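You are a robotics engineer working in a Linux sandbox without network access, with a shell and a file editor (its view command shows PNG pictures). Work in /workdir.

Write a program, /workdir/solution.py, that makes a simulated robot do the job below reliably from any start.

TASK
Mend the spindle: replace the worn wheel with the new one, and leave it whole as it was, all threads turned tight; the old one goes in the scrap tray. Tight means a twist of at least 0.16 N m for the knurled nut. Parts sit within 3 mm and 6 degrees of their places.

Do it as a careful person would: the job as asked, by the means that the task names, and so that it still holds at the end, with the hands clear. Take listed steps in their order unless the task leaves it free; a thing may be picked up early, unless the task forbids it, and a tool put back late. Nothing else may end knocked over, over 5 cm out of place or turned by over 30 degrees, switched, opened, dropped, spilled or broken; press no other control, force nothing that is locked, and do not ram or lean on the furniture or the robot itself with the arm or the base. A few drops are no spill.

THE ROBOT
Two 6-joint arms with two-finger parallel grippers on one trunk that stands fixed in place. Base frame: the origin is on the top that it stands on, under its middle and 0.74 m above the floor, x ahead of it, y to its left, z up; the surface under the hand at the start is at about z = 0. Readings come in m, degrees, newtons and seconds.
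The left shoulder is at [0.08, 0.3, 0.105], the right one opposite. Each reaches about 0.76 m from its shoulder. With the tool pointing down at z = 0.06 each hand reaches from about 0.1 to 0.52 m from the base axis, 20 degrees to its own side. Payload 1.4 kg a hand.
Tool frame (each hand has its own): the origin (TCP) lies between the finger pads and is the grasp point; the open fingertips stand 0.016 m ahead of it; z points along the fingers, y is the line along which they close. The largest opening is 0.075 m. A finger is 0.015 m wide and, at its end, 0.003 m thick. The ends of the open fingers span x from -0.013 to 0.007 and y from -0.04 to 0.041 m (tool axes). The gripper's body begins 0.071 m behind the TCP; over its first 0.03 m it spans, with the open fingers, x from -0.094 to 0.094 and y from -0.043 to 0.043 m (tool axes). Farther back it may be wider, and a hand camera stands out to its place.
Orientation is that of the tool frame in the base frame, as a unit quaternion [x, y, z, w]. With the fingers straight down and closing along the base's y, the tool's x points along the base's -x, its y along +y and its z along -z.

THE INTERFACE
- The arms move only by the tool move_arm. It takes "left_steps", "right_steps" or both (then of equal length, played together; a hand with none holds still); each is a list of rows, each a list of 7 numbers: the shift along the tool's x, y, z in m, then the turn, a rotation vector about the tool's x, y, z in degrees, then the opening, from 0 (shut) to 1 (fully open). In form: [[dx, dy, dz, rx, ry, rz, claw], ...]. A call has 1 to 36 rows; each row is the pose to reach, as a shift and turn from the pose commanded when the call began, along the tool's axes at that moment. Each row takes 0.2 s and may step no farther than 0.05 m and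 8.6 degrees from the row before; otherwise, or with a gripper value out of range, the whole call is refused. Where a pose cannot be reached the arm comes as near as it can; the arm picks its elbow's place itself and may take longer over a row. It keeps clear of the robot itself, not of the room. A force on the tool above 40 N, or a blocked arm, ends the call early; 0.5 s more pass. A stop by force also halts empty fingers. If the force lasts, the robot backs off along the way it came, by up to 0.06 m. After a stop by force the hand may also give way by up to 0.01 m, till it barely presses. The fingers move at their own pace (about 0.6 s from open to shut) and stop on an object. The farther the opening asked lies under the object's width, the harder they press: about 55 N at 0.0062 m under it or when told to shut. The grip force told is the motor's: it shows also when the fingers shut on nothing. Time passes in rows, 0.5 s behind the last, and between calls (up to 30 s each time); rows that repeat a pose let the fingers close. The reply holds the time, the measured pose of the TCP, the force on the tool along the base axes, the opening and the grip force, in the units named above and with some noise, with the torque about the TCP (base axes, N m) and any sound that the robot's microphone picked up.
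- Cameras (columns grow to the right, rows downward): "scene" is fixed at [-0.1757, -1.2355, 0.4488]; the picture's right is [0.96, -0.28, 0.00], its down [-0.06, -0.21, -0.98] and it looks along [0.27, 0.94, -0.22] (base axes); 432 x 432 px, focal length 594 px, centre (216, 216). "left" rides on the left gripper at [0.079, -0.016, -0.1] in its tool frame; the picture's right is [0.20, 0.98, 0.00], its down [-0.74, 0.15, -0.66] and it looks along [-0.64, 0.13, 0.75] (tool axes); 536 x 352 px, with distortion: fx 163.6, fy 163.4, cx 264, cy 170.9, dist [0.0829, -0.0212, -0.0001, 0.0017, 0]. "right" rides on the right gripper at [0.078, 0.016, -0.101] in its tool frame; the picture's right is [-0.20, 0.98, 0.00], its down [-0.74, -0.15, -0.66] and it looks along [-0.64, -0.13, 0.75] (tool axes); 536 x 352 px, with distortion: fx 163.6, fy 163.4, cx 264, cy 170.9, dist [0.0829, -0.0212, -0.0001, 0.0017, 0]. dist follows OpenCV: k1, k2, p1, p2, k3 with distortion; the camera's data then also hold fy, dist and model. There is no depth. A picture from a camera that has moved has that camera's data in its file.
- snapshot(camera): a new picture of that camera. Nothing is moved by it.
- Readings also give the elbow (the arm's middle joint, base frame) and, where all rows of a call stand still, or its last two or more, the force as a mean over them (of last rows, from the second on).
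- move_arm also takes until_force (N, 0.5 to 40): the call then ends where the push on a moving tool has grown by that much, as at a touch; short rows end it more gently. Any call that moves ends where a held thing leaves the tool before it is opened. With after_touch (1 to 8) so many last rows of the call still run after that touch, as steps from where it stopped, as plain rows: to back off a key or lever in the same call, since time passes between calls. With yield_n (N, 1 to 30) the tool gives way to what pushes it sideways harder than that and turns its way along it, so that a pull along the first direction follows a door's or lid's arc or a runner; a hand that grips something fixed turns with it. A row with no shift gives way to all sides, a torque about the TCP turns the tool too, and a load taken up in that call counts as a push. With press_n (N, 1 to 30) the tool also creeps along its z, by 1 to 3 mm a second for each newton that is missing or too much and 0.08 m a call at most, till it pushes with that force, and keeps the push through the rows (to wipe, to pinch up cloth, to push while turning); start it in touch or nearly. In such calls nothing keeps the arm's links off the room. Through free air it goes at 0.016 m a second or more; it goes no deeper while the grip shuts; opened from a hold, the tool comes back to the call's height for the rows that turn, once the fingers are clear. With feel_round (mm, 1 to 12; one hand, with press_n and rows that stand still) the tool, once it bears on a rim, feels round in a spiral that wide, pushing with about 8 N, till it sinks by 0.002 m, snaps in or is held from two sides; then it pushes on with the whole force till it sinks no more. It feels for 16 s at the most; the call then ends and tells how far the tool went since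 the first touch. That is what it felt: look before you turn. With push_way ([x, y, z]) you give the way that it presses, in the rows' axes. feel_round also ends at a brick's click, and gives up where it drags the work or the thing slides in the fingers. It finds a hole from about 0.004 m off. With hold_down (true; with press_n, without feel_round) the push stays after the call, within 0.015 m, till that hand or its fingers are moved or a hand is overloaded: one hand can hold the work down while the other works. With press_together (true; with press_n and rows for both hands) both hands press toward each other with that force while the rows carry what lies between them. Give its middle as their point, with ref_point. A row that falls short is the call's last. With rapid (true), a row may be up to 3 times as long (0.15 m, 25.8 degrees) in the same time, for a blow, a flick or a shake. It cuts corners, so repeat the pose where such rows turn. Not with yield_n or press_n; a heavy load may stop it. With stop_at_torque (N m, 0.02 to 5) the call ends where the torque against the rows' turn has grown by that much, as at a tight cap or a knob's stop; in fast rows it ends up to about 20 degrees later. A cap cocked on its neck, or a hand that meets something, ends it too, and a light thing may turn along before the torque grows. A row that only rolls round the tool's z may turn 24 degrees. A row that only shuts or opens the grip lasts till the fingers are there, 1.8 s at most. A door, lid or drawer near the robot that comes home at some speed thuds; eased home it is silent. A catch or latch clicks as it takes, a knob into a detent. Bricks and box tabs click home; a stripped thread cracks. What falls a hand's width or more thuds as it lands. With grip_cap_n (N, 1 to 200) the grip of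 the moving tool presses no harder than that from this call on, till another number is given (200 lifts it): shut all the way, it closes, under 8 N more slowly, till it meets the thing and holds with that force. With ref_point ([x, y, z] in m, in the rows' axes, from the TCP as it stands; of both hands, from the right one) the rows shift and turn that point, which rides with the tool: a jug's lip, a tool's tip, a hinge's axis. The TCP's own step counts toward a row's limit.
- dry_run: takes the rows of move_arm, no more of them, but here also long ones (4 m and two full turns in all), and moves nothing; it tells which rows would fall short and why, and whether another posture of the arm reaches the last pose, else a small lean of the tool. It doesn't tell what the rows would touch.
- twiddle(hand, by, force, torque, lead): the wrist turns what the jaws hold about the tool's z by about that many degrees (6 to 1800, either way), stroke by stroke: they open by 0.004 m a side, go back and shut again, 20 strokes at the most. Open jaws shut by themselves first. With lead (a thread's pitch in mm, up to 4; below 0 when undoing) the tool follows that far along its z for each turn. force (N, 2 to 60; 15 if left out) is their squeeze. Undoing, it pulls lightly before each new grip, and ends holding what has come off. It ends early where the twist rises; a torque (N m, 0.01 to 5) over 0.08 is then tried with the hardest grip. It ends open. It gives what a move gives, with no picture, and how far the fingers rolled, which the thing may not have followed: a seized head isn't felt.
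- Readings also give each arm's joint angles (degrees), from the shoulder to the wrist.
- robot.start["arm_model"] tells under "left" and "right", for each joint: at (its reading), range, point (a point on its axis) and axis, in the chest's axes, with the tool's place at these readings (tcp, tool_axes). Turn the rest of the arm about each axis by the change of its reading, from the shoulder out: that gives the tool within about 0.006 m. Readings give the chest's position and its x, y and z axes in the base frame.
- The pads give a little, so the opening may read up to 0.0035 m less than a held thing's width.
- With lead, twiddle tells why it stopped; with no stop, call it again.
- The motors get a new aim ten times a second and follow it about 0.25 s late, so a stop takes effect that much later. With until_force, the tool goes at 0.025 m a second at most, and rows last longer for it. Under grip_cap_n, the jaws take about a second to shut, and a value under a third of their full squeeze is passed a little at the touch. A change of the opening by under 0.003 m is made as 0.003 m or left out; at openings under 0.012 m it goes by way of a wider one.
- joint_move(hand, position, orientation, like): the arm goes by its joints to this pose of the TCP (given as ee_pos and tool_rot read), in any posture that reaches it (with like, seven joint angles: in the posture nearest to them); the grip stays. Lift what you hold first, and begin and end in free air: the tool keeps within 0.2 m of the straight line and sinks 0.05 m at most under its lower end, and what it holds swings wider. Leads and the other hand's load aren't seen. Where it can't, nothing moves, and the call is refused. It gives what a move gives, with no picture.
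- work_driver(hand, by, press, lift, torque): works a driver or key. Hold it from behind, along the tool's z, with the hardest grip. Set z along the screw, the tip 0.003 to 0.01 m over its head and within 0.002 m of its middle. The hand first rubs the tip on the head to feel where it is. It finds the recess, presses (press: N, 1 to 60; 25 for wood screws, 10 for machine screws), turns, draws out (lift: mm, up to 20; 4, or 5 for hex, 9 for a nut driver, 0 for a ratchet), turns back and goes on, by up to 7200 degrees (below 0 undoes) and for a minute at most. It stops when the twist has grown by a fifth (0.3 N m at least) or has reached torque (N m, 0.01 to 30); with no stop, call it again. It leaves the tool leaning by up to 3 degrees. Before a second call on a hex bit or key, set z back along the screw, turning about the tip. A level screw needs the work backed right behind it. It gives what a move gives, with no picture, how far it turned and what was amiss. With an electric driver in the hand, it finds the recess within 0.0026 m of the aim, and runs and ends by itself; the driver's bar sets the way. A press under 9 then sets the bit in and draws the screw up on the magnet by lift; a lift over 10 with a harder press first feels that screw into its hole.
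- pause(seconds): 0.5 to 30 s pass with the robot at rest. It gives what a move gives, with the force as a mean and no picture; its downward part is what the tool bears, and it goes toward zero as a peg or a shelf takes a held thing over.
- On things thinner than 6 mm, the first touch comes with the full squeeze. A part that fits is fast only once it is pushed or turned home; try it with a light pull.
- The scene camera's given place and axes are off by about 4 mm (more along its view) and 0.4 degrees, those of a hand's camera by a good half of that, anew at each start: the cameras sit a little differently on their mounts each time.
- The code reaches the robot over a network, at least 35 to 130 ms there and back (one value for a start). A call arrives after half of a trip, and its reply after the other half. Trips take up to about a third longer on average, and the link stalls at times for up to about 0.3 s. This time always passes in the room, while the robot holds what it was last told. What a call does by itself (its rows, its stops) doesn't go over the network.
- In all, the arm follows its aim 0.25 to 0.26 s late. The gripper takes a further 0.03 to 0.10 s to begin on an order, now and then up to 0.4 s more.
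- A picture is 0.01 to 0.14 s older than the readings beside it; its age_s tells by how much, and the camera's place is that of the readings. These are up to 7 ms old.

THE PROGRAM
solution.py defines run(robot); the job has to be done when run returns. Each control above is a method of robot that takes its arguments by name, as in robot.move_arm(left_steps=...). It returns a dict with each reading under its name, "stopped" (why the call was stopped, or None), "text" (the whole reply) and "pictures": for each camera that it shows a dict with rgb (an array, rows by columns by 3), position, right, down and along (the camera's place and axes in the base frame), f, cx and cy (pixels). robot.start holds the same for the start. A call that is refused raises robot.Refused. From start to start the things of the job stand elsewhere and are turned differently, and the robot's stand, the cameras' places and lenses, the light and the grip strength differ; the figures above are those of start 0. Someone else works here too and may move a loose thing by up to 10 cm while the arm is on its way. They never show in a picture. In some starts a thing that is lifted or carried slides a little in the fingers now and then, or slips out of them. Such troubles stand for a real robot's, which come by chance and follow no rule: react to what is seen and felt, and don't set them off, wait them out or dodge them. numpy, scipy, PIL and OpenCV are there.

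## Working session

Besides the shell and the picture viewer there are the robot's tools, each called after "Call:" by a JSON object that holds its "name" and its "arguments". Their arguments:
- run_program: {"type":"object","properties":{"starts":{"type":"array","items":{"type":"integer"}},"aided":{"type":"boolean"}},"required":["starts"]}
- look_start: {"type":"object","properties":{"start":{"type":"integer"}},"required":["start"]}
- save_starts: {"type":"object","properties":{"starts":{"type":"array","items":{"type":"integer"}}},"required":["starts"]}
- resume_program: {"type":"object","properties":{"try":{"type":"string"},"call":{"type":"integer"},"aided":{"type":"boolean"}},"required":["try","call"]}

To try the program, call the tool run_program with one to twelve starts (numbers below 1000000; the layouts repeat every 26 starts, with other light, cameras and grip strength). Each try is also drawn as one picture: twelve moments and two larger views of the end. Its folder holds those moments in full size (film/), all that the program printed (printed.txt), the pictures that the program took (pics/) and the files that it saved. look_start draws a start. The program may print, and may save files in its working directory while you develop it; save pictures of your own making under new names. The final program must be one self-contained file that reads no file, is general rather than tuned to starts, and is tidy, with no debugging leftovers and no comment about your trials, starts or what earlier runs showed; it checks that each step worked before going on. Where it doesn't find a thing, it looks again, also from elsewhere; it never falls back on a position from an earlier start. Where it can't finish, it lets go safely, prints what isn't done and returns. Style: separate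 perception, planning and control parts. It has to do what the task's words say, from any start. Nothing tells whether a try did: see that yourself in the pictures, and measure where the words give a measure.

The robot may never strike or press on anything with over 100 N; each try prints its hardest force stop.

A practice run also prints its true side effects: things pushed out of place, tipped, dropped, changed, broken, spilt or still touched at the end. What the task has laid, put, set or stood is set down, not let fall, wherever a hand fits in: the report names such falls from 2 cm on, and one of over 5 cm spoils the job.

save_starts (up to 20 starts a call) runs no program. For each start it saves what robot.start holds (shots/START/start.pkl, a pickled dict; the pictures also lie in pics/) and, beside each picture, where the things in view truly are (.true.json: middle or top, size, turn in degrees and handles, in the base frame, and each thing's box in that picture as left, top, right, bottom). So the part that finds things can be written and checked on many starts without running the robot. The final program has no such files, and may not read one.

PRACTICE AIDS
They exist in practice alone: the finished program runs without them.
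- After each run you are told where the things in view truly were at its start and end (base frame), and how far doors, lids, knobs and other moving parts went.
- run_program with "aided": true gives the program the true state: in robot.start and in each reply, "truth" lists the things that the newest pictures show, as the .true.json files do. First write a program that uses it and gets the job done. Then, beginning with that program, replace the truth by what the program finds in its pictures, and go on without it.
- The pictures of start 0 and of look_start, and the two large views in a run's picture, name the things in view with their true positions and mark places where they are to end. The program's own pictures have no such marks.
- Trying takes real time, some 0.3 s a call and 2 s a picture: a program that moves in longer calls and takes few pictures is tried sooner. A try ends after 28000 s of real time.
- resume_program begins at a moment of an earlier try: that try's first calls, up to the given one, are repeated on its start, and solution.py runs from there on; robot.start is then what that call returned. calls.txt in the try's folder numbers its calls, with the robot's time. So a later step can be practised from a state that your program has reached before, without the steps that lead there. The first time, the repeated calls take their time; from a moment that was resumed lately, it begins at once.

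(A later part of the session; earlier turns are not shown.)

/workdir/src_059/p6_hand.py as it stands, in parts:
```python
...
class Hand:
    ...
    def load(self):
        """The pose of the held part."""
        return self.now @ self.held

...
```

Call:
{"name": "run_program", "arguments": {"starts": [228,229,230,231,232,233,234,235,236,237,238,239], "aided": false}}

```text
start 228: the program ran to its end; ended at 724 s after 412 calls; force stops 0; side effects: none; picture: runs/062_start228/film.png
truly, at the start (base frame, m): new wheel middle [0.212, -0.169, 0.016], turned 125.0 degrees; wheel guard middle [0.2, -0.02, 0.117], turned -90.0 degrees; worn wheel middle [0.2, -0.02, 0.09], turned -90.0 degrees; scrap top [0.194, 0.172, 0.004], turned -112.0 degrees; scrap tray middle [0.194, 0.172, 0.015], turned -112.0 degrees; leaflet middle [0.472, 0.097, 0.133], turned -76.0 degrees; die spring middle [0.245, -0.615, 0.015], turned -90.0 degrees; bowl nut middle [0.035, 0.57, 0.014], turned -90.0 degrees; tumbler lid middle [0.22, 0.715, 0.011], turned -90.0 degrees; thick washer middle [0.035, 0.635, 0.017], turned -90.0 degrees
truly, at the end (base frame, m): new wheel middle [0.2, -0.02, 0.09], turned 175.0 degrees; wheel flange middle [0.2, -0.02, 0.113], turned -89.0 degrees; wheel guard middle [0.2, -0.02, 0.117], turned -90.0 degrees; worn wheel middle [0.191, 0.176, 0.02], turned -90.0 degrees; scrap top [0.194, 0.172, 0.004], turned -112.0 degrees; guide pillar middle [0.099, -0.545, 0.053], turned -90.0 degrees; guide pillar middle [0.051, -0.545, 0.053], turned -90.0 degrees; lid knob middle [0.15, 0.57, 0.01], turned -90.0 degrees; punch middle [0.099, -0.59, 0.034], turned -90.0 degrees; die bush middle [0.18, -0.6, 0.011],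 turned -90.0 degrees; die spring middle [0.245, -0.615, 0.015], turned -90.0 degrees; punch middle [0.051, -0.59, 0.034], turned -90.0 degrees; white tool block middle [0.075, -0.62, 0.013], turned -90.0 degrees; tumbler lid middle [0.22, 0.715, 0.011], turned -90.0 degrees; scrap tray middle [0.194, 0.172, 0.015], turned -112.0 degrees; spring board middle [0.035, 0.675, 0.01], turned -90.0 degrees
The new wheel is on, the nut is tight, the guard is back and the worn wheel lies in the scrap tray.

start 229: the program ran to its end; ended at 708 s after 412 calls; force stops 0; side effects: none; picture: runs/062_start229/film.png
truly, at the start (base frame, m): new wheel middle [0.178, -0.221, 0.016], turned 87.0 degrees; wheel flange middle [0.2, -0.07, 0.113], turned -90.0 degrees; wheel guard middle [0.2, -0.07, 0.117], turned -90.0 degrees; worn wheel middle [0.2, -0.07, 0.09], turned -90.0 degrees; scrap top [0.217, 0.181, 0.004], turned -119.0 degrees; leaflet middle [0.46, -0.167, 0.133], turned -74.0 degrees; scrap tray middle [0.217, 0.181, 0.015], turned -119.0 degrees; die spring middle [0.245, -0.665, 0.015], turned -90.0 degrees; die bush middle [0.18, -0.65, 0.011], turned -90.0 degrees; guide pillar middle [0.051, -0.595, 0.053], turned -90.0 degrees; tumbler lid middle [0.22, 0.665, 0.011], turned -90.0 degrees; punch middle [0.051, -0.64, 0.034], turned -90.0 degrees
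truly, at the end (base frame, m): new wheel middle [0.2, -0.07, 0.09], turned 157.0 degrees; wheel flange middle [0.2, -0.07, 0.113], turned -90.0 degrees; wheel guard middle [0.2, -0.07, 0.117], turned -90.0 degrees; worn wheel middle [0.217, 0.186, 0.02], turned -80.0 degrees; guide pillar middle [0.099, -0.595, 0.053], turned -90.0 degrees; guide pillar middle [0.051, -0.595, 0.053], turned -90.0 degrees; punch middle [0.099, -0.64, 0.034], turned -90.0 degrees; die bush middle [0.18, -0.65, 0.011], turned -90.0 degrees; die spring middle [0.245, -0.665, 0.015], turned -90.0 degrees; punch middle [0.051, -0.64, 0.034], turned -90.0 degrees; scrap tray middle [0.217, 0.181, 0.015], turned -119.0 degrees; white tool block middle [0.075, -0.67, 0.013], turned -90.0 degrees; leaflet middle [0.46, -0.167, 0.133], turned -74.0 degrees
The new wheel is on, the nut is tight, the guard is back and the worn wheel lies in the scrap tray.

start 230: the program ran to its end; ended at 745 s after 417 calls; force stops 0; side effects: none; picture: runs/062_start230/film.png
truly, at the start (base frame, m): new wheel middle [0.183, -0.359, 0.016], turned -45.0 degrees; wheel guard middle [0.2, -0.17, 0.117], turned -90.0 degrees; worn wheel middle [0.2, -0.17, 0.09], turned -90.0 degrees; scrap top [0.183, 0.056, 0.004], turned -91.0 degrees; leaflet middle [0.446, -0.204, 0.133], turned -90.0 degrees; lid knob middle [0.15, 0.42, 0.01], turned -90.0 degrees; scrap tray middle [0.183, 0.056, 0.015], turned -91.0 degrees; tumbler lid middle [0.22, 0.565, 0.011], turned -90.0 degrees; bowl nut middle [0.035, 0.42, 0.014], turned -90.0 degrees; thick washer middle [0.035, 0.485, 0.017], turned -90.0 degrees; coil spring middle [0.035, 0.53, 0.027], turned -90.0 degrees; spring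 board middle [0.035, 0.525, 0.01], turned -90.0 degrees
truly, at the end (base frame, m): new wheel middle [0.2, -0.17, 0.09], turned 78.0 degrees; wheel guard middle [0.2, -0.17, 0.117], turned -90.0 degrees; worn wheel middle [0.185, 0.06, 0.02], turned -70.0 degrees; scrap top [0.183, 0.056, 0.004], turned -91.0 degrees; lid knob middle [0.15, 0.42, 0.01], turned -90.0 degrees; tumbler lid middle [0.22, 0.565, 0.011], turned -90.0 degrees; thick washer middle [0.035, 0.485, 0.017], turned -90.0 degrees; bowl nut middle [0.035, 0.42, 0.014], turned -90.0 degrees; coil spring middle [0.035, 0.53, 0.027], turned -90.0 degrees; spring board middle [0.035, 0.525, 0.01], turned -90.0 degrees; guide pillar middle [0.099, -0.695, 0.053], turned -90.0 degrees; guide pillar middle [0.051, -0.695, 0.053], turned -90.0 degrees; leaflet middle [0.446, -0.204, 0.133], turned -90.0 degrees; punch middle [0.099, -0.74, 0.034], turned -90.0 degrees; die bush middle [0.18, -0.75, 0.011], turned -90.0 degrees; die spring middle [0.245, -0.765, 0.015], turned -90.0 degrees
The new wheel is on, the nut is tight, the guard is back and the worn wheel lies in the scrap tray.

start 231: the program ran to its end; ended at 744 s after 421 calls; force stops 0; side effects: none; picture: runs/062_start231/film.png
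truly, at the start (base frame, m): new wheel middle [0.229, -0.405, 0.016], turned 53.0 degrees; wheel flange middle [0.2, -0.17, 0.113], turned -90.0 degrees; wheel guard middle [0.2, -0.17, 0.117], turned -90.0 degrees; knurled nut middle [0.2, -0.17, 0.127], turned -90.0 degrees; worn wheel middle [0.2, -0.17, 0.09], turned -90.0 degrees; scrap top [0.152, 0.047, 0.004], turned -89.0 degrees; leaflet middle [0.419, -0.083, 0.133], turned -92.0 degrees; lid knob middle [0.15, 0.42, 0.01], turned -90.0 degrees; tumbler lid middle [0.22, 0.565, 0.011], turned -90.0 degrees; scrap tray middle [0.152, 0.047, 0.015], turned -89.0 degrees; spring board middle [0.035, 0.525, 0.01], turned -90.0 degrees
truly, at the end (base frame, m): new wheel middle [0.2, -0.17, 0.09], turned 133.0 degrees; wheel flange middle [0.2, -0.17, 0.113], turned -64.0 degrees; wheel guard middle [0.2, -0.17, 0.117], turned -90.0 degrees; knurled nut middle [0.2, -0.17, 0.127], turned -50.0 degrees; worn wheel middle [0.152, 0.05, 0.02], turned -60.0 degrees; scrap top [0.152, 0.047, 0.004], turned -89.0 degrees; lid knob middle [0.15, 0.42, 0.01], turned -90.0 degrees; tumbler lid middle [0.22, 0.565, 0.011], turned -90.0 degrees; spring board middle [0.035, 0.525, 0.01], turned -90.0 degrees; guide pillar middle [0.099, -0.695, 0.053], turned -90.0 degrees; guide pillar middle [0.051, -0.695, 0.053], turned -90.0 degrees; punch middle [0.099, -0.74, 0.034], turned -90.0 degrees; die bush middle [0.18, -0.75, 0.011], turned -90.0 degrees; punch middle [0.051, -0.74, 0.034], turned -90.0 degrees; die spring middle [0.245, -0.765, 0.015], turned -90.0 degrees; white tool block middle [0.075, -0.77, 0.013], turned -90.0 degrees
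The new wheel is on, the nut is tight, the guard is back and the worn wheel lies in the scrap tray.

start 232: the program ran to its end; ended at 708 s after 413 calls; force stops 0; side effects: none; picture: runs/062_start232/film.png
truly, at the start (base frame, m): new wheel middle [0.177, -0.456, 0.016], turned -6.0 degrees; wheel flange middle [0.2, -0.17, 0.113], turned -90.0 degrees; wheel guard middle [0.2, -0.17, 0.117], turned -90.0 degrees; worn wheel middle [0.2, -0.17, 0.09], turned -90.0 degrees; scrap top [0.342, 0.087, 0.004], turned -66.0 degrees; leaflet middle [0.464, -0.268, 0.133], turned -93.0 degrees; scrap tray middle [0.342, 0.087, 0.015], turned -66.0 degrees; tumbler lid middle [0.22, 0.565, 0.011], turned -90.0 degrees
truly, at the end (base frame, m): new wheel middle [0.2, -0.17, 0.09], turned 103.0 degrees; wheel flange middle [0.2, -0.17, 0.113], turned -90.0 degrees; wheel guard middle [0.2, -0.17, 0.117], turned -90.0 degrees; worn wheel middle [0.343, 0.091, 0.02], turned -90.0 degrees; scrap top [0.342, 0.087, 0.004], turned -66.0 degrees; guide pillar middle [0.099, -0.695, 0.053], turned -90.0 degrees; guide pillar middle [0.051, -0.695, 0.053], turned -90.0 degrees; leaflet middle [0.464, -0.268, 0.133], turned -93.0 degrees; die bush middle [0.18, -0.75, 0.011], turned -90.0 degrees; punch middle [0.051, -0.74, 0.034], turned -90.0 degrees; die spring middle [0.245, -0.765, 0.015], turned -90.0 degrees; white tool block middle [0.075, -0.77, 0.013], turned -90.0 degrees; scrap tray middle [0.342, 0.087, 0.015], turned -66.0 degrees
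The new wheel is on, the nut is tight, the guard is back and the worn wheel lies in the scrap tray.

start 233: the program ran to its end; ended at 765 s after 417 calls; force stops 0; side effects: none; picture: runs/062_start233/film.png
truly, at the start (base frame, m): new wheel middle [0.107, 0.071, 0.016], turned -124.0 degrees; wheel flange middle [0.2, 0.08, 0.113], turned -90.0 degrees; wheel guard middle [0.2, 0.08, 0.117], turned -90.0 degrees; knurled nut middle [0.2, 0.08, 0.127], turned -90.0 degrees; worn wheel middle [0.2, 0.08, 0.09], turned -90.0 degrees; scrap top [0.332, 0.31, 0.004], turned -101.0 degrees; scrap tray middle [0.332, 0.31, 0.015], turned -101.0 degrees; leaflet middle [0.491, -0.033, 0.133], turned -91.0 degrees; die spring middle [0.245, -0.515, 0.015], turned -90.0 degrees; guide pillar middle [0.099, -0.445, 0.053], turned -90.0 degrees; punch middle [0.099, -0.49, 0.034], turned -90.0 degrees; guide pillar middle [0.051, -0.445, 0.053], turned -90.0 degrees; punch middle [0.051, -0.49, 0.034], turned -90.0 degrees; white tool block middle [0.075, -0.52, 0.013], turned -90.0 degrees
truly, at the end (base frame, m): new wheel middle [0.2, 0.08, 0.09], turned -54.0 degrees; wheel flange middle [0.2, 0.08, 0.113], turned -90.0 degrees; wheel guard middle [0.2, 0.08, 0.117], turned -90.0 degrees; worn wheel middle [0.334, 0.31, 0.02], turned -30.0 degrees; scrap top [0.332, 0.31, 0.004], turned -101.0 degrees; guide pillar middle [0.099, -0.445, 0.053], turned -90.0 degrees; punch middle [0.099, -0.49, 0.034], turned -90.0 degrees; die bush middle [0.18, -0.5, 0.011], turned -90.0 degrees; die spring middle [0.245, -0.515, 0.015], turned -90.0 degrees; guide pillar middle [0.051, -0.445, 0.053], turned -90.0 degrees; punch middle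 [0.051, -0.49, 0.034], turned -90.0 degrees; white tool block middle [0.075, -0.52, 0.013], turned -90.0 degrees; scrap tray middle [0.332, 0.31, 0.015], turned -101.0 degrees; leaflet middle [0.469, -0.78, 0.133], turned -90.0 degrees
Trouble: the guard does not lie as it did.
The new wheel is on, the nut is tight, the guard is back and the worn wheel lies in the scrap tray.

start 234: the program ran to its end; ended at 845 s after 470 calls; force stops 0; side effects: none; picture: runs/062_start234/film.png
truly, at the start (base frame, m): new wheel middle [0.228, -0.289, 0.016], turned 14.0 degrees; wheel guard middle [0.2, -0.17, 0.117], turned -90.0 degrees; worn wheel middle [0.2, -0.17, 0.09], turned -90.0 degrees; scrap top [0.136, 0.083, 0.004], turned -90.0 degrees; leaflet middle [0.391, -0.245, 0.133], turned -85.0 degrees; lid knob middle [0.15, 0.42, 0.01], turned -90.0 degrees; tumbler lid middle [0.22, 0.565, 0.011], turned -90.0 degrees; scrap tray middle [0.136, 0.083, 0.015], turned -90.0 degrees; guide pillar middle [0.099, -0.695, 0.053], turned -90.0 degrees; bowl nut middle [0.035, 0.42, 0.014], turned -90.0 degrees; guide pillar middle [0.051, -0.695, 0.053], turned -90.0 degrees; die spring middle [0.245, -0.765, 0.015], turned -90.0 degrees; coil spring middle [0.035, 0.53, 0.027], turned -90.0 degrees; spring board middle [0.035, 0.525, 0.01], turned -90.0 degrees
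truly, at the end (base frame, m): new wheel middle [0.2, -0.17, 0.09], turned -26.0 degrees; wheel guard middle [0.2, -0.17, 0.117], turned -90.0 degrees; worn wheel middle [0.137, 0.086, 0.02], turned -61.0 degrees; tumbler lid middle [0.22, 0.565, 0.011], turned -90.0 degrees; coil spring middle [0.035, 0.53, 0.027], turned -90.0 degrees; spring board middle [0.035, 0.525, 0.01], turned -90.0 degrees; leaflet middle [0.391, -0.245, 0.133], turned -85.0 degrees; guide pillar middle [0.099, -0.695, 0.053], turned -90.0 degrees; guide pillar middle [0.051, -0.695, 0.053], turned -90.0 degrees; die bush middle [0.18, -0.75, 0.011], turned -90.0 degrees; punch middle [0.051, -0.74, 0.034], turned -90.0 degrees; die spring middle [0.245, -0.765, 0.015], turned -90.0 degrees; white tool block middle [0.075, -0.77, 0.013], turned -90.0 degrees; scrap tray middle [0.136, 0.083, 0.015], turned -90.0 degrees
Trouble: the guard slipped out of the fingers.
Trouble: the guard does not go on the spindle in this grip.
Trouble: the guard slipped out of the fingers.
The new wheel is on, the nut is tight, the guard is back and the worn wheel lies in the scrap tray.

start 235: the program ran to its end; ended at 759 s after 425 calls; force stops 0; side effects: none; picture: runs/062_start235/film.png
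truly, at the start (base frame, m): new wheel middle [0.294, -0.287, 0.016], turned -103.0 degrees; wheel flange middle [0.2, -0.07, 0.113], turned -90.0 degrees; wheel guard middle [0.2, -0.07, 0.117], turned -90.0 degrees; worn wheel middle [0.2, -0.07, 0.09], turned -90.0 degrees; scrap top [0.197, 0.185, 0.004], turned -101.0 degrees; scrap tray middle [0.197, 0.185, 0.015], turned -101.0 degrees; leaflet middle [0.419, -0.002, 0.133], turned -90.0 degrees
truly, at the end (base frame, m): wheel flange middle [0.2, -0.07, 0.113], turned -90.0 degrees; wheel guard middle [0.2, -0.07, 0.117], turned -90.0 degrees; worn wheel middle [0.196, 0.187, 0.02], turned -79.0 degrees; scrap top [0.197, 0.185, 0.004], turned -101.0 degrees; guide pillar middle [0.099, -0.595, 0.053], turned -90.0 degrees; guide pillar middle [0.051, -0.595, 0.053], turned -90.0 degrees; punch middle [0.099, -0.64, 0.034], turned -90.0 degrees; die bush middle [0.18, -0.65, 0.011], turned -90.0 degrees; tumbler lid middle [0.22, 0.665, 0.011], turned -90.0 degrees; punch middle [0.051, -0.64, 0.034], turned -90.0 degrees; die spring middle [0.245, -0.665, 0.015], turned -90.0 degrees; scrap tray middle [0.197, 0.185, 0.015], turned -101.0 degrees; white tool block middle [0.075, -0.67, 0.013], turned -90.0 degrees
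The new wheel is on, the nut is tight, the guard is back and the worn wheel lies in the scrap tray.

start 236: the program ran to its end; ended at 786 s after 449 calls; force stops 0; side effects: none; picture: runs/062_start236/film.png
truly, at the start (base frame, m): new wheel middle [0.166, -0.238, 0.016], turned 6.0 degrees; wheel flange middle [0.2, -0.07, 0.113], turned -90.0 degrees; wheel guard middle [0.2, -0.07, 0.117], turned -90.0 degrees; worn wheel middle [0.2, -0.07, 0.09], turned -90.0 degrees; scrap tray middle [0.185, 0.134, 0.015], turned -78.0 degrees; leaflet middle [0.474, -0.009, 0.133], turned -91.0 degrees; lid knob middle [0.15, 0.52, 0.01], turned -90.0 degrees; die spring middle [0.245, -0.665, 0.015], turned -90.0 degrees; tumbler lid middle [0.22, 0.665, 0.011], turned -90.0 degrees; guide pillar middle [0.099, -0.595, 0.053], turned -90.0 degrees; die bush middle [0.18, -0.65, 0.011], turned -90.0 degrees; bowl nut middle [0.035, 0.52, 0.014], turned -90.0 degrees
truly, at the end (base frame, m): new wheel middle [0.2, -0.07, 0.09], turned 26.0 degrees; wheel flange middle [0.2, -0.07, 0.113], turned -90.0 degrees; wheel guard middle [0.2, -0.07, 0.117], turned -90.0 degrees; worn wheel middle [0.186, 0.136, 0.02], turned -80.0 degrees; lid knob middle [0.15, 0.52, 0.01], turned -90.0 degrees; guide pillar middle [0.099, -0.595, 0.053], turned -90.0 degrees; guide pillar middle [0.051, -0.595, 0.053], turned -90.0 degrees; bowl nut middle [0.035, 0.52, 0.014], turned -90.0 degrees; thick washer middle [0.035, 0.585, 0.017], turned -90.0 degrees; die bush middle [0.18, -0.65, 0.011], turned -90.0 degrees; punch middle [0.051, -0.64, 0.034], turned -90.0 degrees; tumbler lid middle [0.22, 0.665, 0.011], turned -90.0 degrees; die spring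 middle [0.245, -0.665, 0.015], turned -90.0 degrees; spring board middle [0.035, 0.625, 0.01], turned -90.0 degrees; white tool block middle [0.075, -0.67, 0.013], turned -90.0 degrees; scrap tray middle [0.185, 0.134, 0.015], turned -78.0 degrees
Trouble: the new wheel does not go on the spindle in this grip.
Trouble: the guard does not lie as it did.
The new wheel is on, the nut is tight, the guard is back and the worn wheel lies in the scrap tray.

start 237: the program ran to its end; ended at 715 s after 419 calls; force stops 0; side effects: none; picture: runs/062_start237/film.png
truly, at the start (base frame, m): new wheel middle [0.234, -0.323, 0.016], turned 156.0 degrees; wheel flange middle [0.2, -0.17, 0.113], turned -90.0 degrees; wheel guard middle [0.2, -0.17, 0.117], turned -90.0 degrees; worn wheel middle [0.2, -0.17, 0.09], turned -90.0 degrees; scrap top [0.122, 0.056, 0.004], turned -92.0 degrees; leaflet middle [0.487, -0.186, 0.133], turned -101.0 degrees; tumbler lid middle [0.22, 0.565, 0.011], turned -90.0 degrees; scrap tray middle [0.122, 0.056, 0.015], turned -92.0 degrees
truly, at the end (base frame, m): new wheel middle [0.2, -0.17, 0.09], turned 176.0 degrees; wheel flange middle [0.2, -0.17, 0.113], turned -91.0 degrees; wheel guard middle [0.2, -0.17, 0.117], turned -90.0 degrees; worn wheel middle [0.123, 0.061, 0.02], turned -60.0 degrees; scrap top [0.122, 0.056, 0.004], turned -92.0 degrees; guide pillar middle [0.099, -0.695, 0.053], turned -90.0 degrees; guide pillar middle [0.051, -0.695, 0.053], turned -90.0 degrees; die bush middle [0.18, -0.75, 0.011], turned -90.0 degrees; punch middle [0.051, -0.74, 0.034], turned -90.0 degrees; die spring middle [0.245, -0.765, 0.015], turned -90.0 degrees; white tool block middle [0.075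, -0.77, 0.013], turned -90.0 degrees; leaflet middle [0.487, -0.186, 0.133], turned -101.0 degrees; scrap tray middle [0.122, 0.056, 0.015], turned -92.0 degrees
The new wheel is on, the nut is tight, the guard is back and the worn wheel lies in the scrap tray.

start 238: the program ran to its end; ended at 747 s after 425 calls; force stops 0; side effects: none; picture: runs/062_start238/film.png
truly, at the start (base frame, m): new wheel middle [0.258, -0.197, 0.016], turned 102.0 degrees; wheel flange middle [0.2, -0.07, 0.113], turned -90.0 degrees; wheel guard middle [0.2, -0.07, 0.117], turned -90.0 degrees; knurled nut middle [0.2, -0.07, 0.127], turned -90.0 degrees; worn wheel middle [0.2, -0.07, 0.09], turned -90.0 degrees; scrap top [0.123, 0.105, 0.004], turned -83.0 degrees; leaflet middle [0.494, -0.047, 0.133], turned -99.0 degrees; scrap tray middle [0.123, 0.105, 0.015], turned -83.0 degrees; guide pillar middle [0.099, -0.595, 0.053], turned -90.0 degrees; die spring middle [0.245, -0.665, 0.015], turned -90.0 degrees
truly, at the end (base frame, m): wheel flange middle [0.2, -0.07, 0.113], turned -89.0 degrees; wheel guard middle [0.2, -0.07, 0.117], turned -90.0 degrees; worn wheel middle [0.121, 0.111, 0.02], turned -61.0 degrees; guide pillar middle [0.099, -0.595, 0.053], turned -90.0 degrees; guide pillar middle [0.051, -0.595, 0.053], turned -90.0 degrees; die bush middle [0.18, -0.65, 0.011], turned -90.0 degrees; punch middle [0.051, -0.64, 0.034], turned -90.0 degrees; die spring middle [0.245, -0.665, 0.015], turned -90.0 degrees; white tool block middle [0.075, -0.67, 0.013], turned -90.0 degrees; scrap tray middle [0.123, 0.105, 0.015], turned -83.0 degrees
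The new wheel is on, the nut is tight, the guard is back and the worn wheel lies in the scrap tray.

start 239: the program ran to its end; ended at 978 s after 500 calls; force stops 0; side effects: none; picture: runs/062_start239/film.png
truly, at the start (base frame, m): new wheel middle [0.192, -0.216, 0.016], turned 87.0 degrees; wheel flange middle [0.2, -0.07, 0.113], turned -90.0 degrees; wheel guard middle [0.2, -0.07, 0.117], turned -90.0 degrees; worn wheel middle [0.2, -0.07, 0.09], turned -90.0 degrees; leaflet middle [0.415, -0.074, 0.133], turned -89.0 degrees; scrap tray middle [0.193, 0.19, 0.015], turned -79.0 degrees; guide pillar middle [0.099, -0.595, 0.053], turned -90.0 degrees; die spring middle [0.245, -0.665, 0.015], turned -90.0 degrees; die bush middle [0.18, -0.65, 0.011], turned -90.0 degrees; punch middle [0.099, -0.64, 0.034], turned -90.0 degrees; tumbler lid middle [0.22, 0.665, 0.011], turned -90.0 degrees
truly, at the end (base frame, m): new wheel middle [0.2, -0.07, 0.09], turned 68.0 degrees; wheel flange middle [0.2, -0.07, 0.113], turned 63.0 degrees; wheel guard middle [0.2, -0.07, 0.117], turned -90.0 degrees; knurled nut middle [0.2, -0.07, 0.127], turned -48.0 degrees; worn wheel middle [0.2, 0.169, 0.02], turned -80.0 degrees; scrap top [0.193, 0.19, 0.004], turned -79.0 degrees; guide pillar middle [0.099, -0.595, 0.053], turned -90.0 degrees; guide pillar middle [0.051, -0.595, 0.053], turned -90.0 degrees; punch middle [0.099, -0.64, 0.034], turned -90.0 degrees; die bush middle [0.18, -0.65, 0.011], turned -90.0 degrees; die spring middle [0.245, -0.665, 0.015], turned -90.0 degrees; punch middle [0.051, -0.64, 0.034], turned -90.0 degrees; scrap tray middle [0.193, 0.19, 0.015], turned -79.0 degrees; white tool block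 middle [0.075, -0.67, 0.013], turned -90.0 degrees; leaflet middle [0.415, -0.074, 0.133], turned -89.0 degrees
Trouble: the fingers did not get round the flange.
Trouble: the fingers did not get round the flange.
Trouble: the flange does not lie as it did.
Trouble: the fingers did not get round the flange.
Trouble: the fingers did not get round the flange.
Trouble: the left arm was stopped on its way.
Trouble: the flange does not lie as it did.
The new wheel is on, the nut is tight, the guard is back and the worn wheel lies in the scrap tray.
```

```bash
cd /workdir && cmp solution.py final_061.py && echo same; cat sheet.py; ls runs/062_start235; ls runs/062_start235/pics | tail -12
```

```text
same
import sys, glob, json, numpy as np
from PIL import Image, ImageDraw
run = sys.argv[1]; starts = [int(s) for s in sys.argv[2:]]
tiles = []
for s in starts:
    d = f"runs/{run}_start{s}/pics"
    js = sorted(glob.glob(d + "/*.json"))
    rows = []
    for j in js:
        c = json.load(open(j))
        rows.append((j, np.array(c["position"])))
    # the last picture is over the spindle; walk back to the pictures at the parked guard, then to the one before them
    last = rows[-1][1]
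    k = len(rows) - 1
    while np.linalg.norm((rows[k][1] - last)[:2]) < 0.07: k -= 1
    while np.linalg.norm((rows[k][1] - last)[:2]) >= 0.1 or rows[k][1][2] < 0.18: k -= 1
    im = Image.open(rows[k][0].replace(".json", ".png")).convert("RGB").crop((168, 30, 368, 230)).resize((320, 320), Image.LANCZOS)
    ImageDraw.Draw(im).text((4, 4), f"{s} {rows[k][0].split('/')[-1]}", fill=(255, 255, 0))
    tiles.append(im)
W = 4
sheet = Image.new("RGB", (320 * W, 320 * ((len(tiles) + W - 1) // W)))
for i, t in enumerate(tiles): sheet.paste(t, (320 * (i % W), 320 * (i // W)))
sheet.save("v/sheet.png")
calls.txt
film
film.png
pics
printed.txt
solution.py
455_right.json
455_right.png
457_right.json
457_right.png
459_right.json
459_right.png
461_right.json
461_right.png
467_right.json
467_right.png
471_right.json
471_right.png
```

```bash
cd /workdir && OMP_NUM_THREADS=1 python3 sheet.py 062 228 229 230 231 232 233 234 235 236 237 238 239; ls -la v/sheet.png
```

```text
-rw-r--r-- 1 agent agent 1290149 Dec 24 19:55 v/sheet.png
```

View /workdir/v/sheet.png

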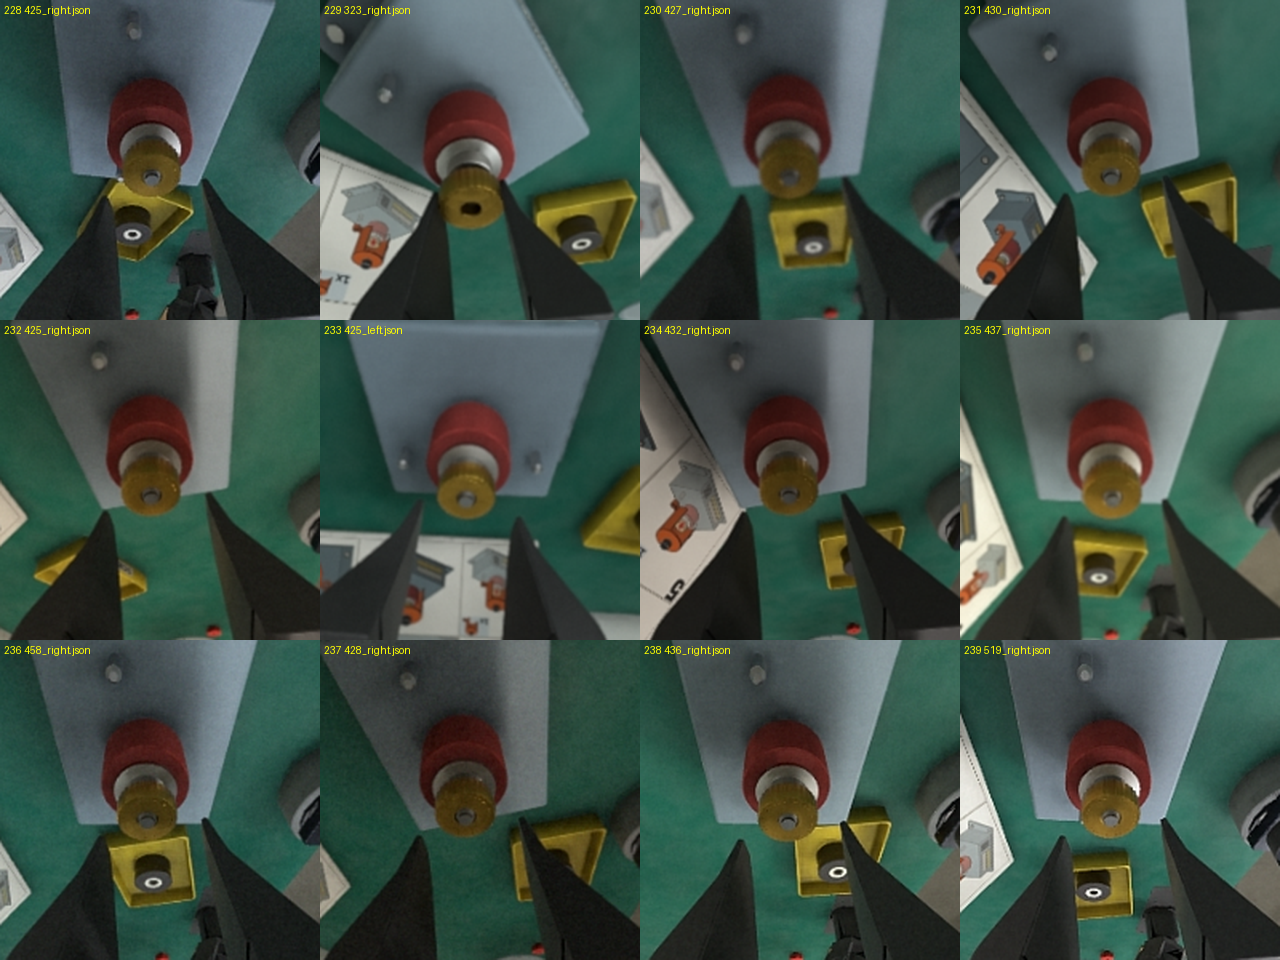

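View /workdir/runs/062_start233/film.png

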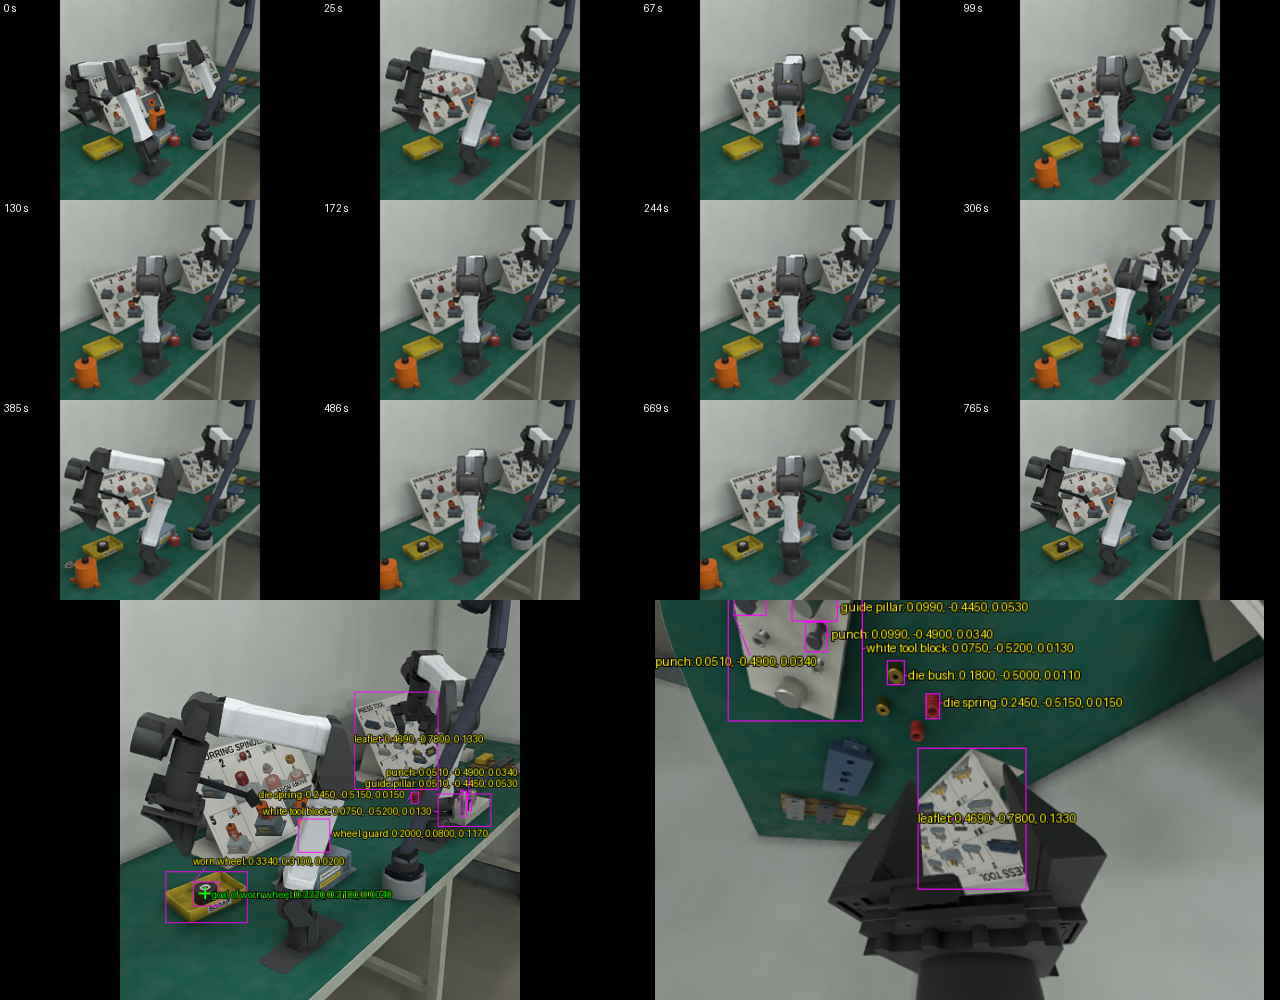

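View /workdir/runs/062_start239/film.png

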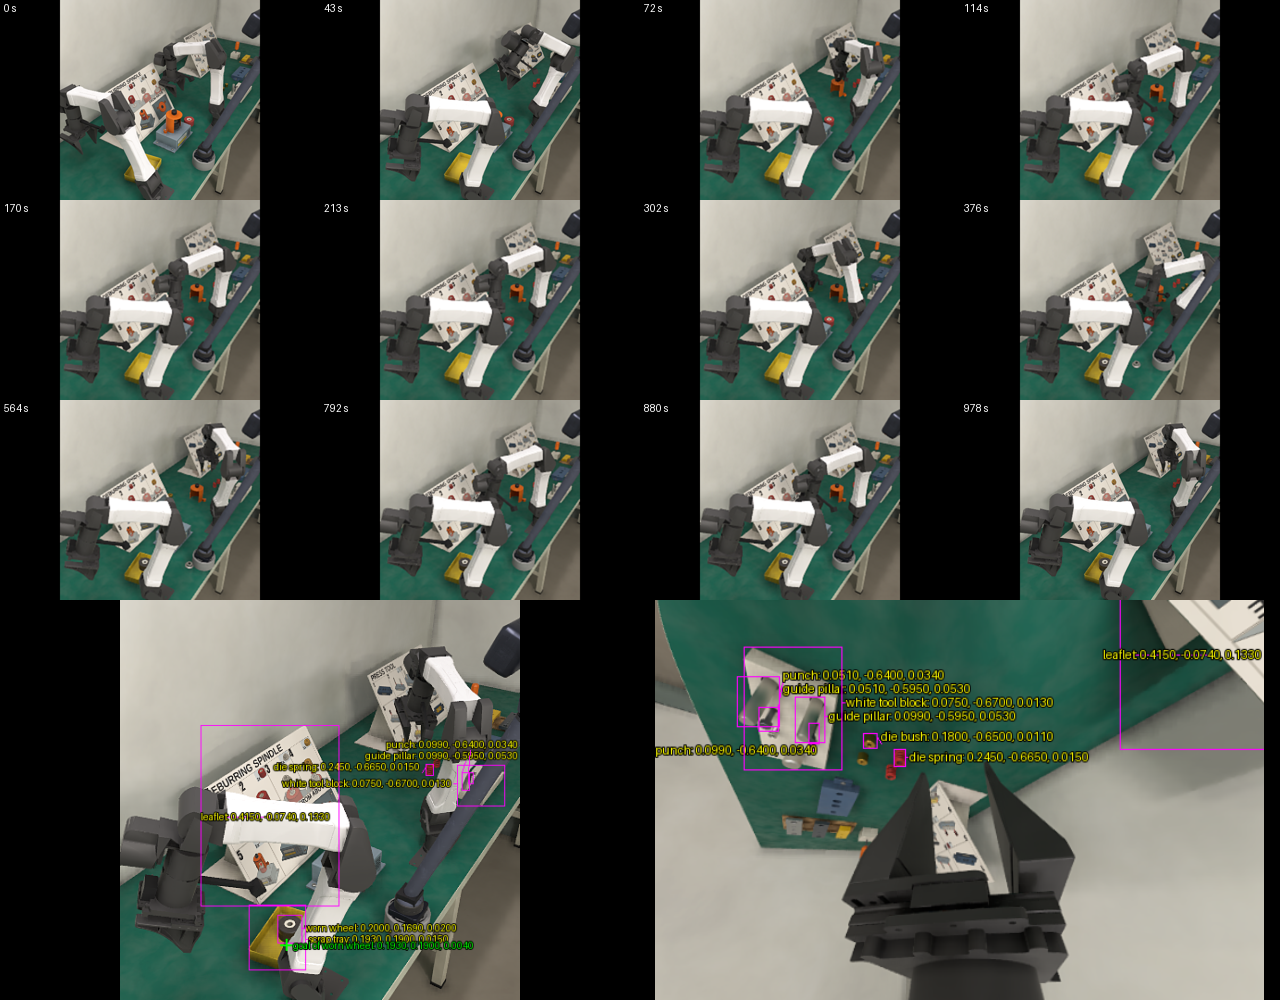

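```bash
cd /workdir && ls runs/062_start229/pics | grep png | tail -14 | tr '\n' ' '; echo; cat pics.py; cat runs/062_start239/printed.txt; head -c 1500 runs/062_start239/calls.txt; echo; grep -n -i "stop" runs/062_start239/calls.txt | cut -c1-220 | head -40
```

```text
399_right.png 413_right.png 423_right.png 426_right.png 429_right.png 433_right.png 435_right.png 437_right.png 439_right.png 441_right.png 443_right.png 445_right.png 453_right.png 457_right.png 
import sys, glob
from PIL import Image, ImageDraw
d = f"runs/{int(sys.argv[1]):03d}_start{sys.argv[2]}/pics"
fs = [glob.glob(f"{d}/{int(k):03d}_*.png")[0] for k in sys.argv[3:]]
sheet = Image.new("RGB", (536 * 3, 352 * ((len(fs) + 2) // 3)))
for i, f in enumerate(fs):
    im = Image.open(f).convert("RGB")
    ImageDraw.Draw(im).text((4, 4), f.split("/")[-1], fill=(255, 255, 0))
    sheet.paste(im, (536 * (i % 3), 352 * (i // 3)))
sheet.save("v/a.png")
Trouble: the fingers did not get round the flange.
Trouble: the fingers did not get round the flange.
Trouble: the flange does not lie as it did.
Trouble: the fingers did not get round the flange.
Trouble: the fingers did not get round the flange.
Trouble: the left arm was stopped on its way.
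Trouble: the flange does not lie as it did.
The new wheel is on, the nut is tight, the guard is back and the worn wheel lies in the scrap tray.
1 1.8 s move_arm
2 3.6 s move_arm
3 6.2 s move_arm
4 9.0 s move_arm
5 9.1 s snapshot
6 11.7 s move_arm
7 11.8 s snapshot
8 14.0 s move_arm
9 14.1 s snapshot
10 16.7 s move_arm
11 16.8 s snapshot
12 18.8 s move_arm
13 18.9 s snapshot
14 23.3 s move_arm
15 23.4 s snapshot
16 26.0 s move_arm
17 26.1 s snapshot
18 28.3 s move_arm
19 28.5 s snapshot
20 31.1 s move_arm
21 31.2 s snapshot
22 33.2 s move_arm
23 33.3 s snapshot
24 43.2 s snapshot
25 52.5 s move_arm
26 53.4 s move_arm
27 55.5 s move_arm
28 55.5 s snapshot
29 56.9 s move_arm
30 59.1 s move_arm
31 59.2 s snapshot
32 60.4 s move_arm
33 61.5 s move_arm
34 62.4 s move_arm
35 63.4 s move_arm
36 66.4 s move_arm
37 66.5 s snapshot
38 72.4 s move_arm
39 72.5 s snapshot
40 74.0 s move_arm
41 74.8 s move_arm
42 75.5 s move_arm
43 76.3 s move_arm
44 77.1 s move_arm
45 77.9 s move_arm
46 78.9 s move_arm
47 80.5 s move_arm
48 80.5 s snapshot
49 86.8 s move_arm
50 87.6 s move_arm
51 87.7 s snapshot
52 89.1 s move_arm
53 91.2 s move_arm
54 91.3 s snapshot
55 94.1 s move_arm
56 94.2 s snapshot
57 95.4 s move_arm
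58 99.3 s move_arm
59 100.3 s move_arm
60 104.4 s move_arm
61 105.6 s move_arm
62 109.4 s move_arm
63 110.4 s move_arm
64 114.4 s move_arm
65 115.9 s move_arm
66 119.7 s move_arm
67 120.7 s move_arm
68 124.7 s move_arm
69 125.6 s move_arm
70 129.4 s move_arm
71 130.4 s move_arm
72 134.4 s move_arm
73 134.5 s snapshot
74 135.7 s move_arm
75 139.4 s move_arm
76 140.4 s move_arm
77 144.4 s move_arm
78 145.9 s move_arm
79 149.7 s m
```

```bash
cd /workdir && python3 - <<'E'
import glob, json, numpy as np
for j in sorted(glob.glob('runs/062_start239/pics/*.json')):
    c=json.load(open(j)); n=j.split('/')[-1][:-5]
    if 150<int(n[:3])<440: print(n, np.round(c['position'],3), np.round(c['along'],2))
E
```

```text
156_right [ 0.096 -0.054  0.237] [ 0.76 -0.1  -0.65]
175_right [ 0.23  -0.166  0.242] [-0.29  0.79 -0.54]
178_right [ 0.333 -0.36   0.143] [ 0.73 -0.35 -0.59]
188_right [ 0.335 -0.358  0.137] [ 0.73 -0.33 -0.59]
192_right [ 0.132 -0.156  0.243] [ 0.5   0.7  -0.51]
195_right [ 0.13  -0.156  0.202] [ 0.5   0.7  -0.51]
199_right [ 0.13  -0.158  0.244] [ 0.5   0.7  -0.52]
201_right [ 0.09  -0.028  0.137] [-0.06  0.86 -0.5 ]
210_right [ 0.091 -0.03   0.135] [-0.06  0.86 -0.5 ]
213_right [ 0.128 -0.16   0.237] [ 0.51  0.72 -0.46]
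217_right [ 0.129 -0.159  0.169] [ 0.51  0.72 -0.47]
223_right [ 0.128 -0.159  0.241] [ 0.51  0.72 -0.47]
225_right [0.143 0.067 0.156] [ 0.37  0.79 -0.48]
234_right [0.145 0.069 0.15 ] [ 0.37  0.8  -0.47]
237_right [ 0.154 -0.322  0.126] [ 0.27  0.86 -0.43]
240_right [ 0.154 -0.323  0.088] [ 0.27  0.86 -0.42]
245_right [ 0.154 -0.322  0.126] [ 0.27  0.86 -0.43]
247_right [ 0.128 -0.162  0.246] [ 0.51  0.72 -0.47]
249_right [ 0.128 -0.16   0.241] [ 0.51  0.72 -0.47]
251_right [ 0.128 -0.159  0.236] [ 0.51  0.72 -0.47]
253_right [ 0.128 -0.159  0.234] [ 0.51  0.72 -0.47]
264_right [ 0.128 -0.159  0.167] [ 0.51  0.72 -0.46]
268_right [ 0.127 -0.16   0.232] [ 0.52  0.72 -0.46]
271_right [ 0.092 -0.028  0.137] [-0.05  0.87 -0.5 ]
276_left [0.113 0.155 0.08 ] [-0.53 -0.85 -0.1 ]
284_left [0.088 0.162 0.086] [-0.36 -0.93 -0.1 ]
294_left [0.035 0.025 0.197] [ 0.07  0.17 -0.98]
299_right [0.022 0.056 0.194] [ 0.17  0.02 -0.99]
316_left [0.057 0.036 0.185] [-0.01  0.07 -1.  ]
337_right [0.049 0.065 0.188] [-0.04 -0.07 -1.  ]
343_right [0.106 0.065 0.194] [-0.11 -0.08 -0.99]
348_left [0.037 0.197 0.263] [ 0.04 -0.86 -0.51]
352_right [ 0.049 -0.002  0.177] [ 0.17  0.51 -0.85]
358_left [0.172 0.113 0.124] [-0.69 -0.58 -0.44]
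359_left [0.172 0.113 0.124] [-0.69 -0.58 -0.44]
362_left [0.166 0.114 0.089] [-0.69 -0.58 -0.43]
368_left [0.167 0.115 0.123] [-0.7  -0.57 -0.43]
370_left [ 0.105 -0.014  0.238] [ 0.75 -0.49 -0.44]
372_left [ 0.102 -0.017  0.238] [ 0.76 -0.47 -0.44]
374_left [ 0.102 -0.016  0.236] [ 0.76 -0.47 -0.44]
376_left [ 0.102 -0.016  0.233] [ 0.76 -0.47 -0.45]
378_left [ 0.102 -0.016  0.232] [ 0.76 -0.47 -0.45]
380_left [ 0.101 -0.016  0.232] [ 0.76 -0.47 -0.45]
388_left [ 0.1   -0.016  0.197] [ 0.76 -0.48 -0.43]
392_left [ 0.099 -0.014  0.234] [ 0.77 -0.48 -0.43]
396_right [ 0.333 -0.358  0.142] [ 0.73 -0.35 -0.59]
401_right [ 0.333 -0.359  0.104] [ 0.73 -0.35 -0.58]
405_right [ 0.332 -0.36   0.136] [ 0.72 -0.35 -0.6 ]
408_right [ 0.134 -0.148  0.254] [ 0.48  0.66 -0.58]
410_right [ 0.134 -0.148  0.251] [ 0.47  0.65 -0.59]
412_right [ 0.134 -0.148  0.245] [ 0.47  0.65 -0.59]
414_right [ 0.133 -0.148  0.243] [ 0.47  0.65 -0.59]
418_right [ 0.133 -0.149  0.231] [ 0.47  0.66 -0.59]
423_right [ 0.23  -0.165  0.224] [-0.29  0.79 -0.54]
437_right [ 0.231 -0.166  0.222] [-0.28  0.79 -0.54]
```

```bash
cd /workdir && python3 pics.py 62 229 413 423 457 && cp v/a.png v/b.png && python3 pics.py 62 239 210 271 276 284 294 299 316 337 343 348 352 358; sed -n 250,345p runs/062_start239/calls.txt | tr '\n' ';'
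```

```text
250 468.2 s move_arm;251 469.4 s move_arm;252 470.2 s move_arm;253 470.9 s joint_move;254 472.1 s move_arm;255 490.1 s move_arm;256 490.2 s snapshot;257 498.4 s move_arm;258 504.7 s move_arm;259 505.7 s move_arm;260 505.8 s snapshot;261 507.0 s move_arm;262 507.8 s joint_move;263 508.6 s move_arm;264 509.4 s joint_move;265 510.1 s move_arm;266 510.9 s joint_move;267 511.7 s move_arm;268 512.5 s joint_move;269 513.7 s move_arm;270 523.1 s move_arm;271 528.2 s move_arm;272 529.0 s joint_move;273 530.0 s move_arm;274 530.8 s joint_move;275 532.0 s move_arm;276 532.0 s snapshot;277 533.2 s move_arm;278 534.0 s joint_move;279 535.0 s move_arm;280 535.8 s joint_move;281 536.8 s move_arm;282 537.6 s joint_move;283 538.3 s move_arm;284 539.1 s joint_move;285 540.5 s move_arm;286 544.3 s move_arm;287 545.1 s joint_move;288 546.3 s move_arm;289 547.1 s joint_move;290 548.3 s move_arm;291 549.1 s joint_move;292 550.3 s move_arm;293 563.6 s move_arm;294 564.8 s move_arm;295 571.4 s move_arm;296 571.5 s snapshot;297 572.7 s move_arm;298 573.9 s move_arm;299 575.6 s move_arm;300 580.4 s move_arm;301 581.8 s move_arm;302 581.8 s snapshot;303 611.0 s move_arm;304 616.4 s move_arm;305 617.4 s move_arm;306 617.5 s snapshot;307 627.0 s move_arm;308 633.1 s move_arm;309 634.1 s move_arm;310 634.2 s snapshot;311 635.5 s move_arm;312 642.6 s move_arm;313 643.6 s move_arm;314 650.4 s move_arm;315 650.5 s snapshot;316 651.5 s snapshot;317 653.1 s move_arm;318 655.2 s move_arm;319 655.3 s snapshot;320 656.5 s move_arm;321 657.5 s move_arm;322 658.5 s move_arm;323 659.5 s move_arm;324 661.2 s move_arm;325 661.3 s snapshot;326 666.8 s move_arm;327 666.9 s snapshot;328 668.6 s move_arm;329 668.6 s snapshot;330 670.2 s move_arm;331 670.3 s snapshot;332 671.9 s move_arm;333 672.0 s snapshot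;334 673.6 s move_arm;335 673.7 s snapshot;336 675.2 s move_arm;337 675.3 s snapshot;338 677.0 s move_arm;339 678.0 s move_arm;340 679.0 s move_arm;341 680.1 s move_arm;342 681.3 s move_arm;343 682.5 s move_arm;344 682.6 s snapshot;345 683.9 s move_arm;
```

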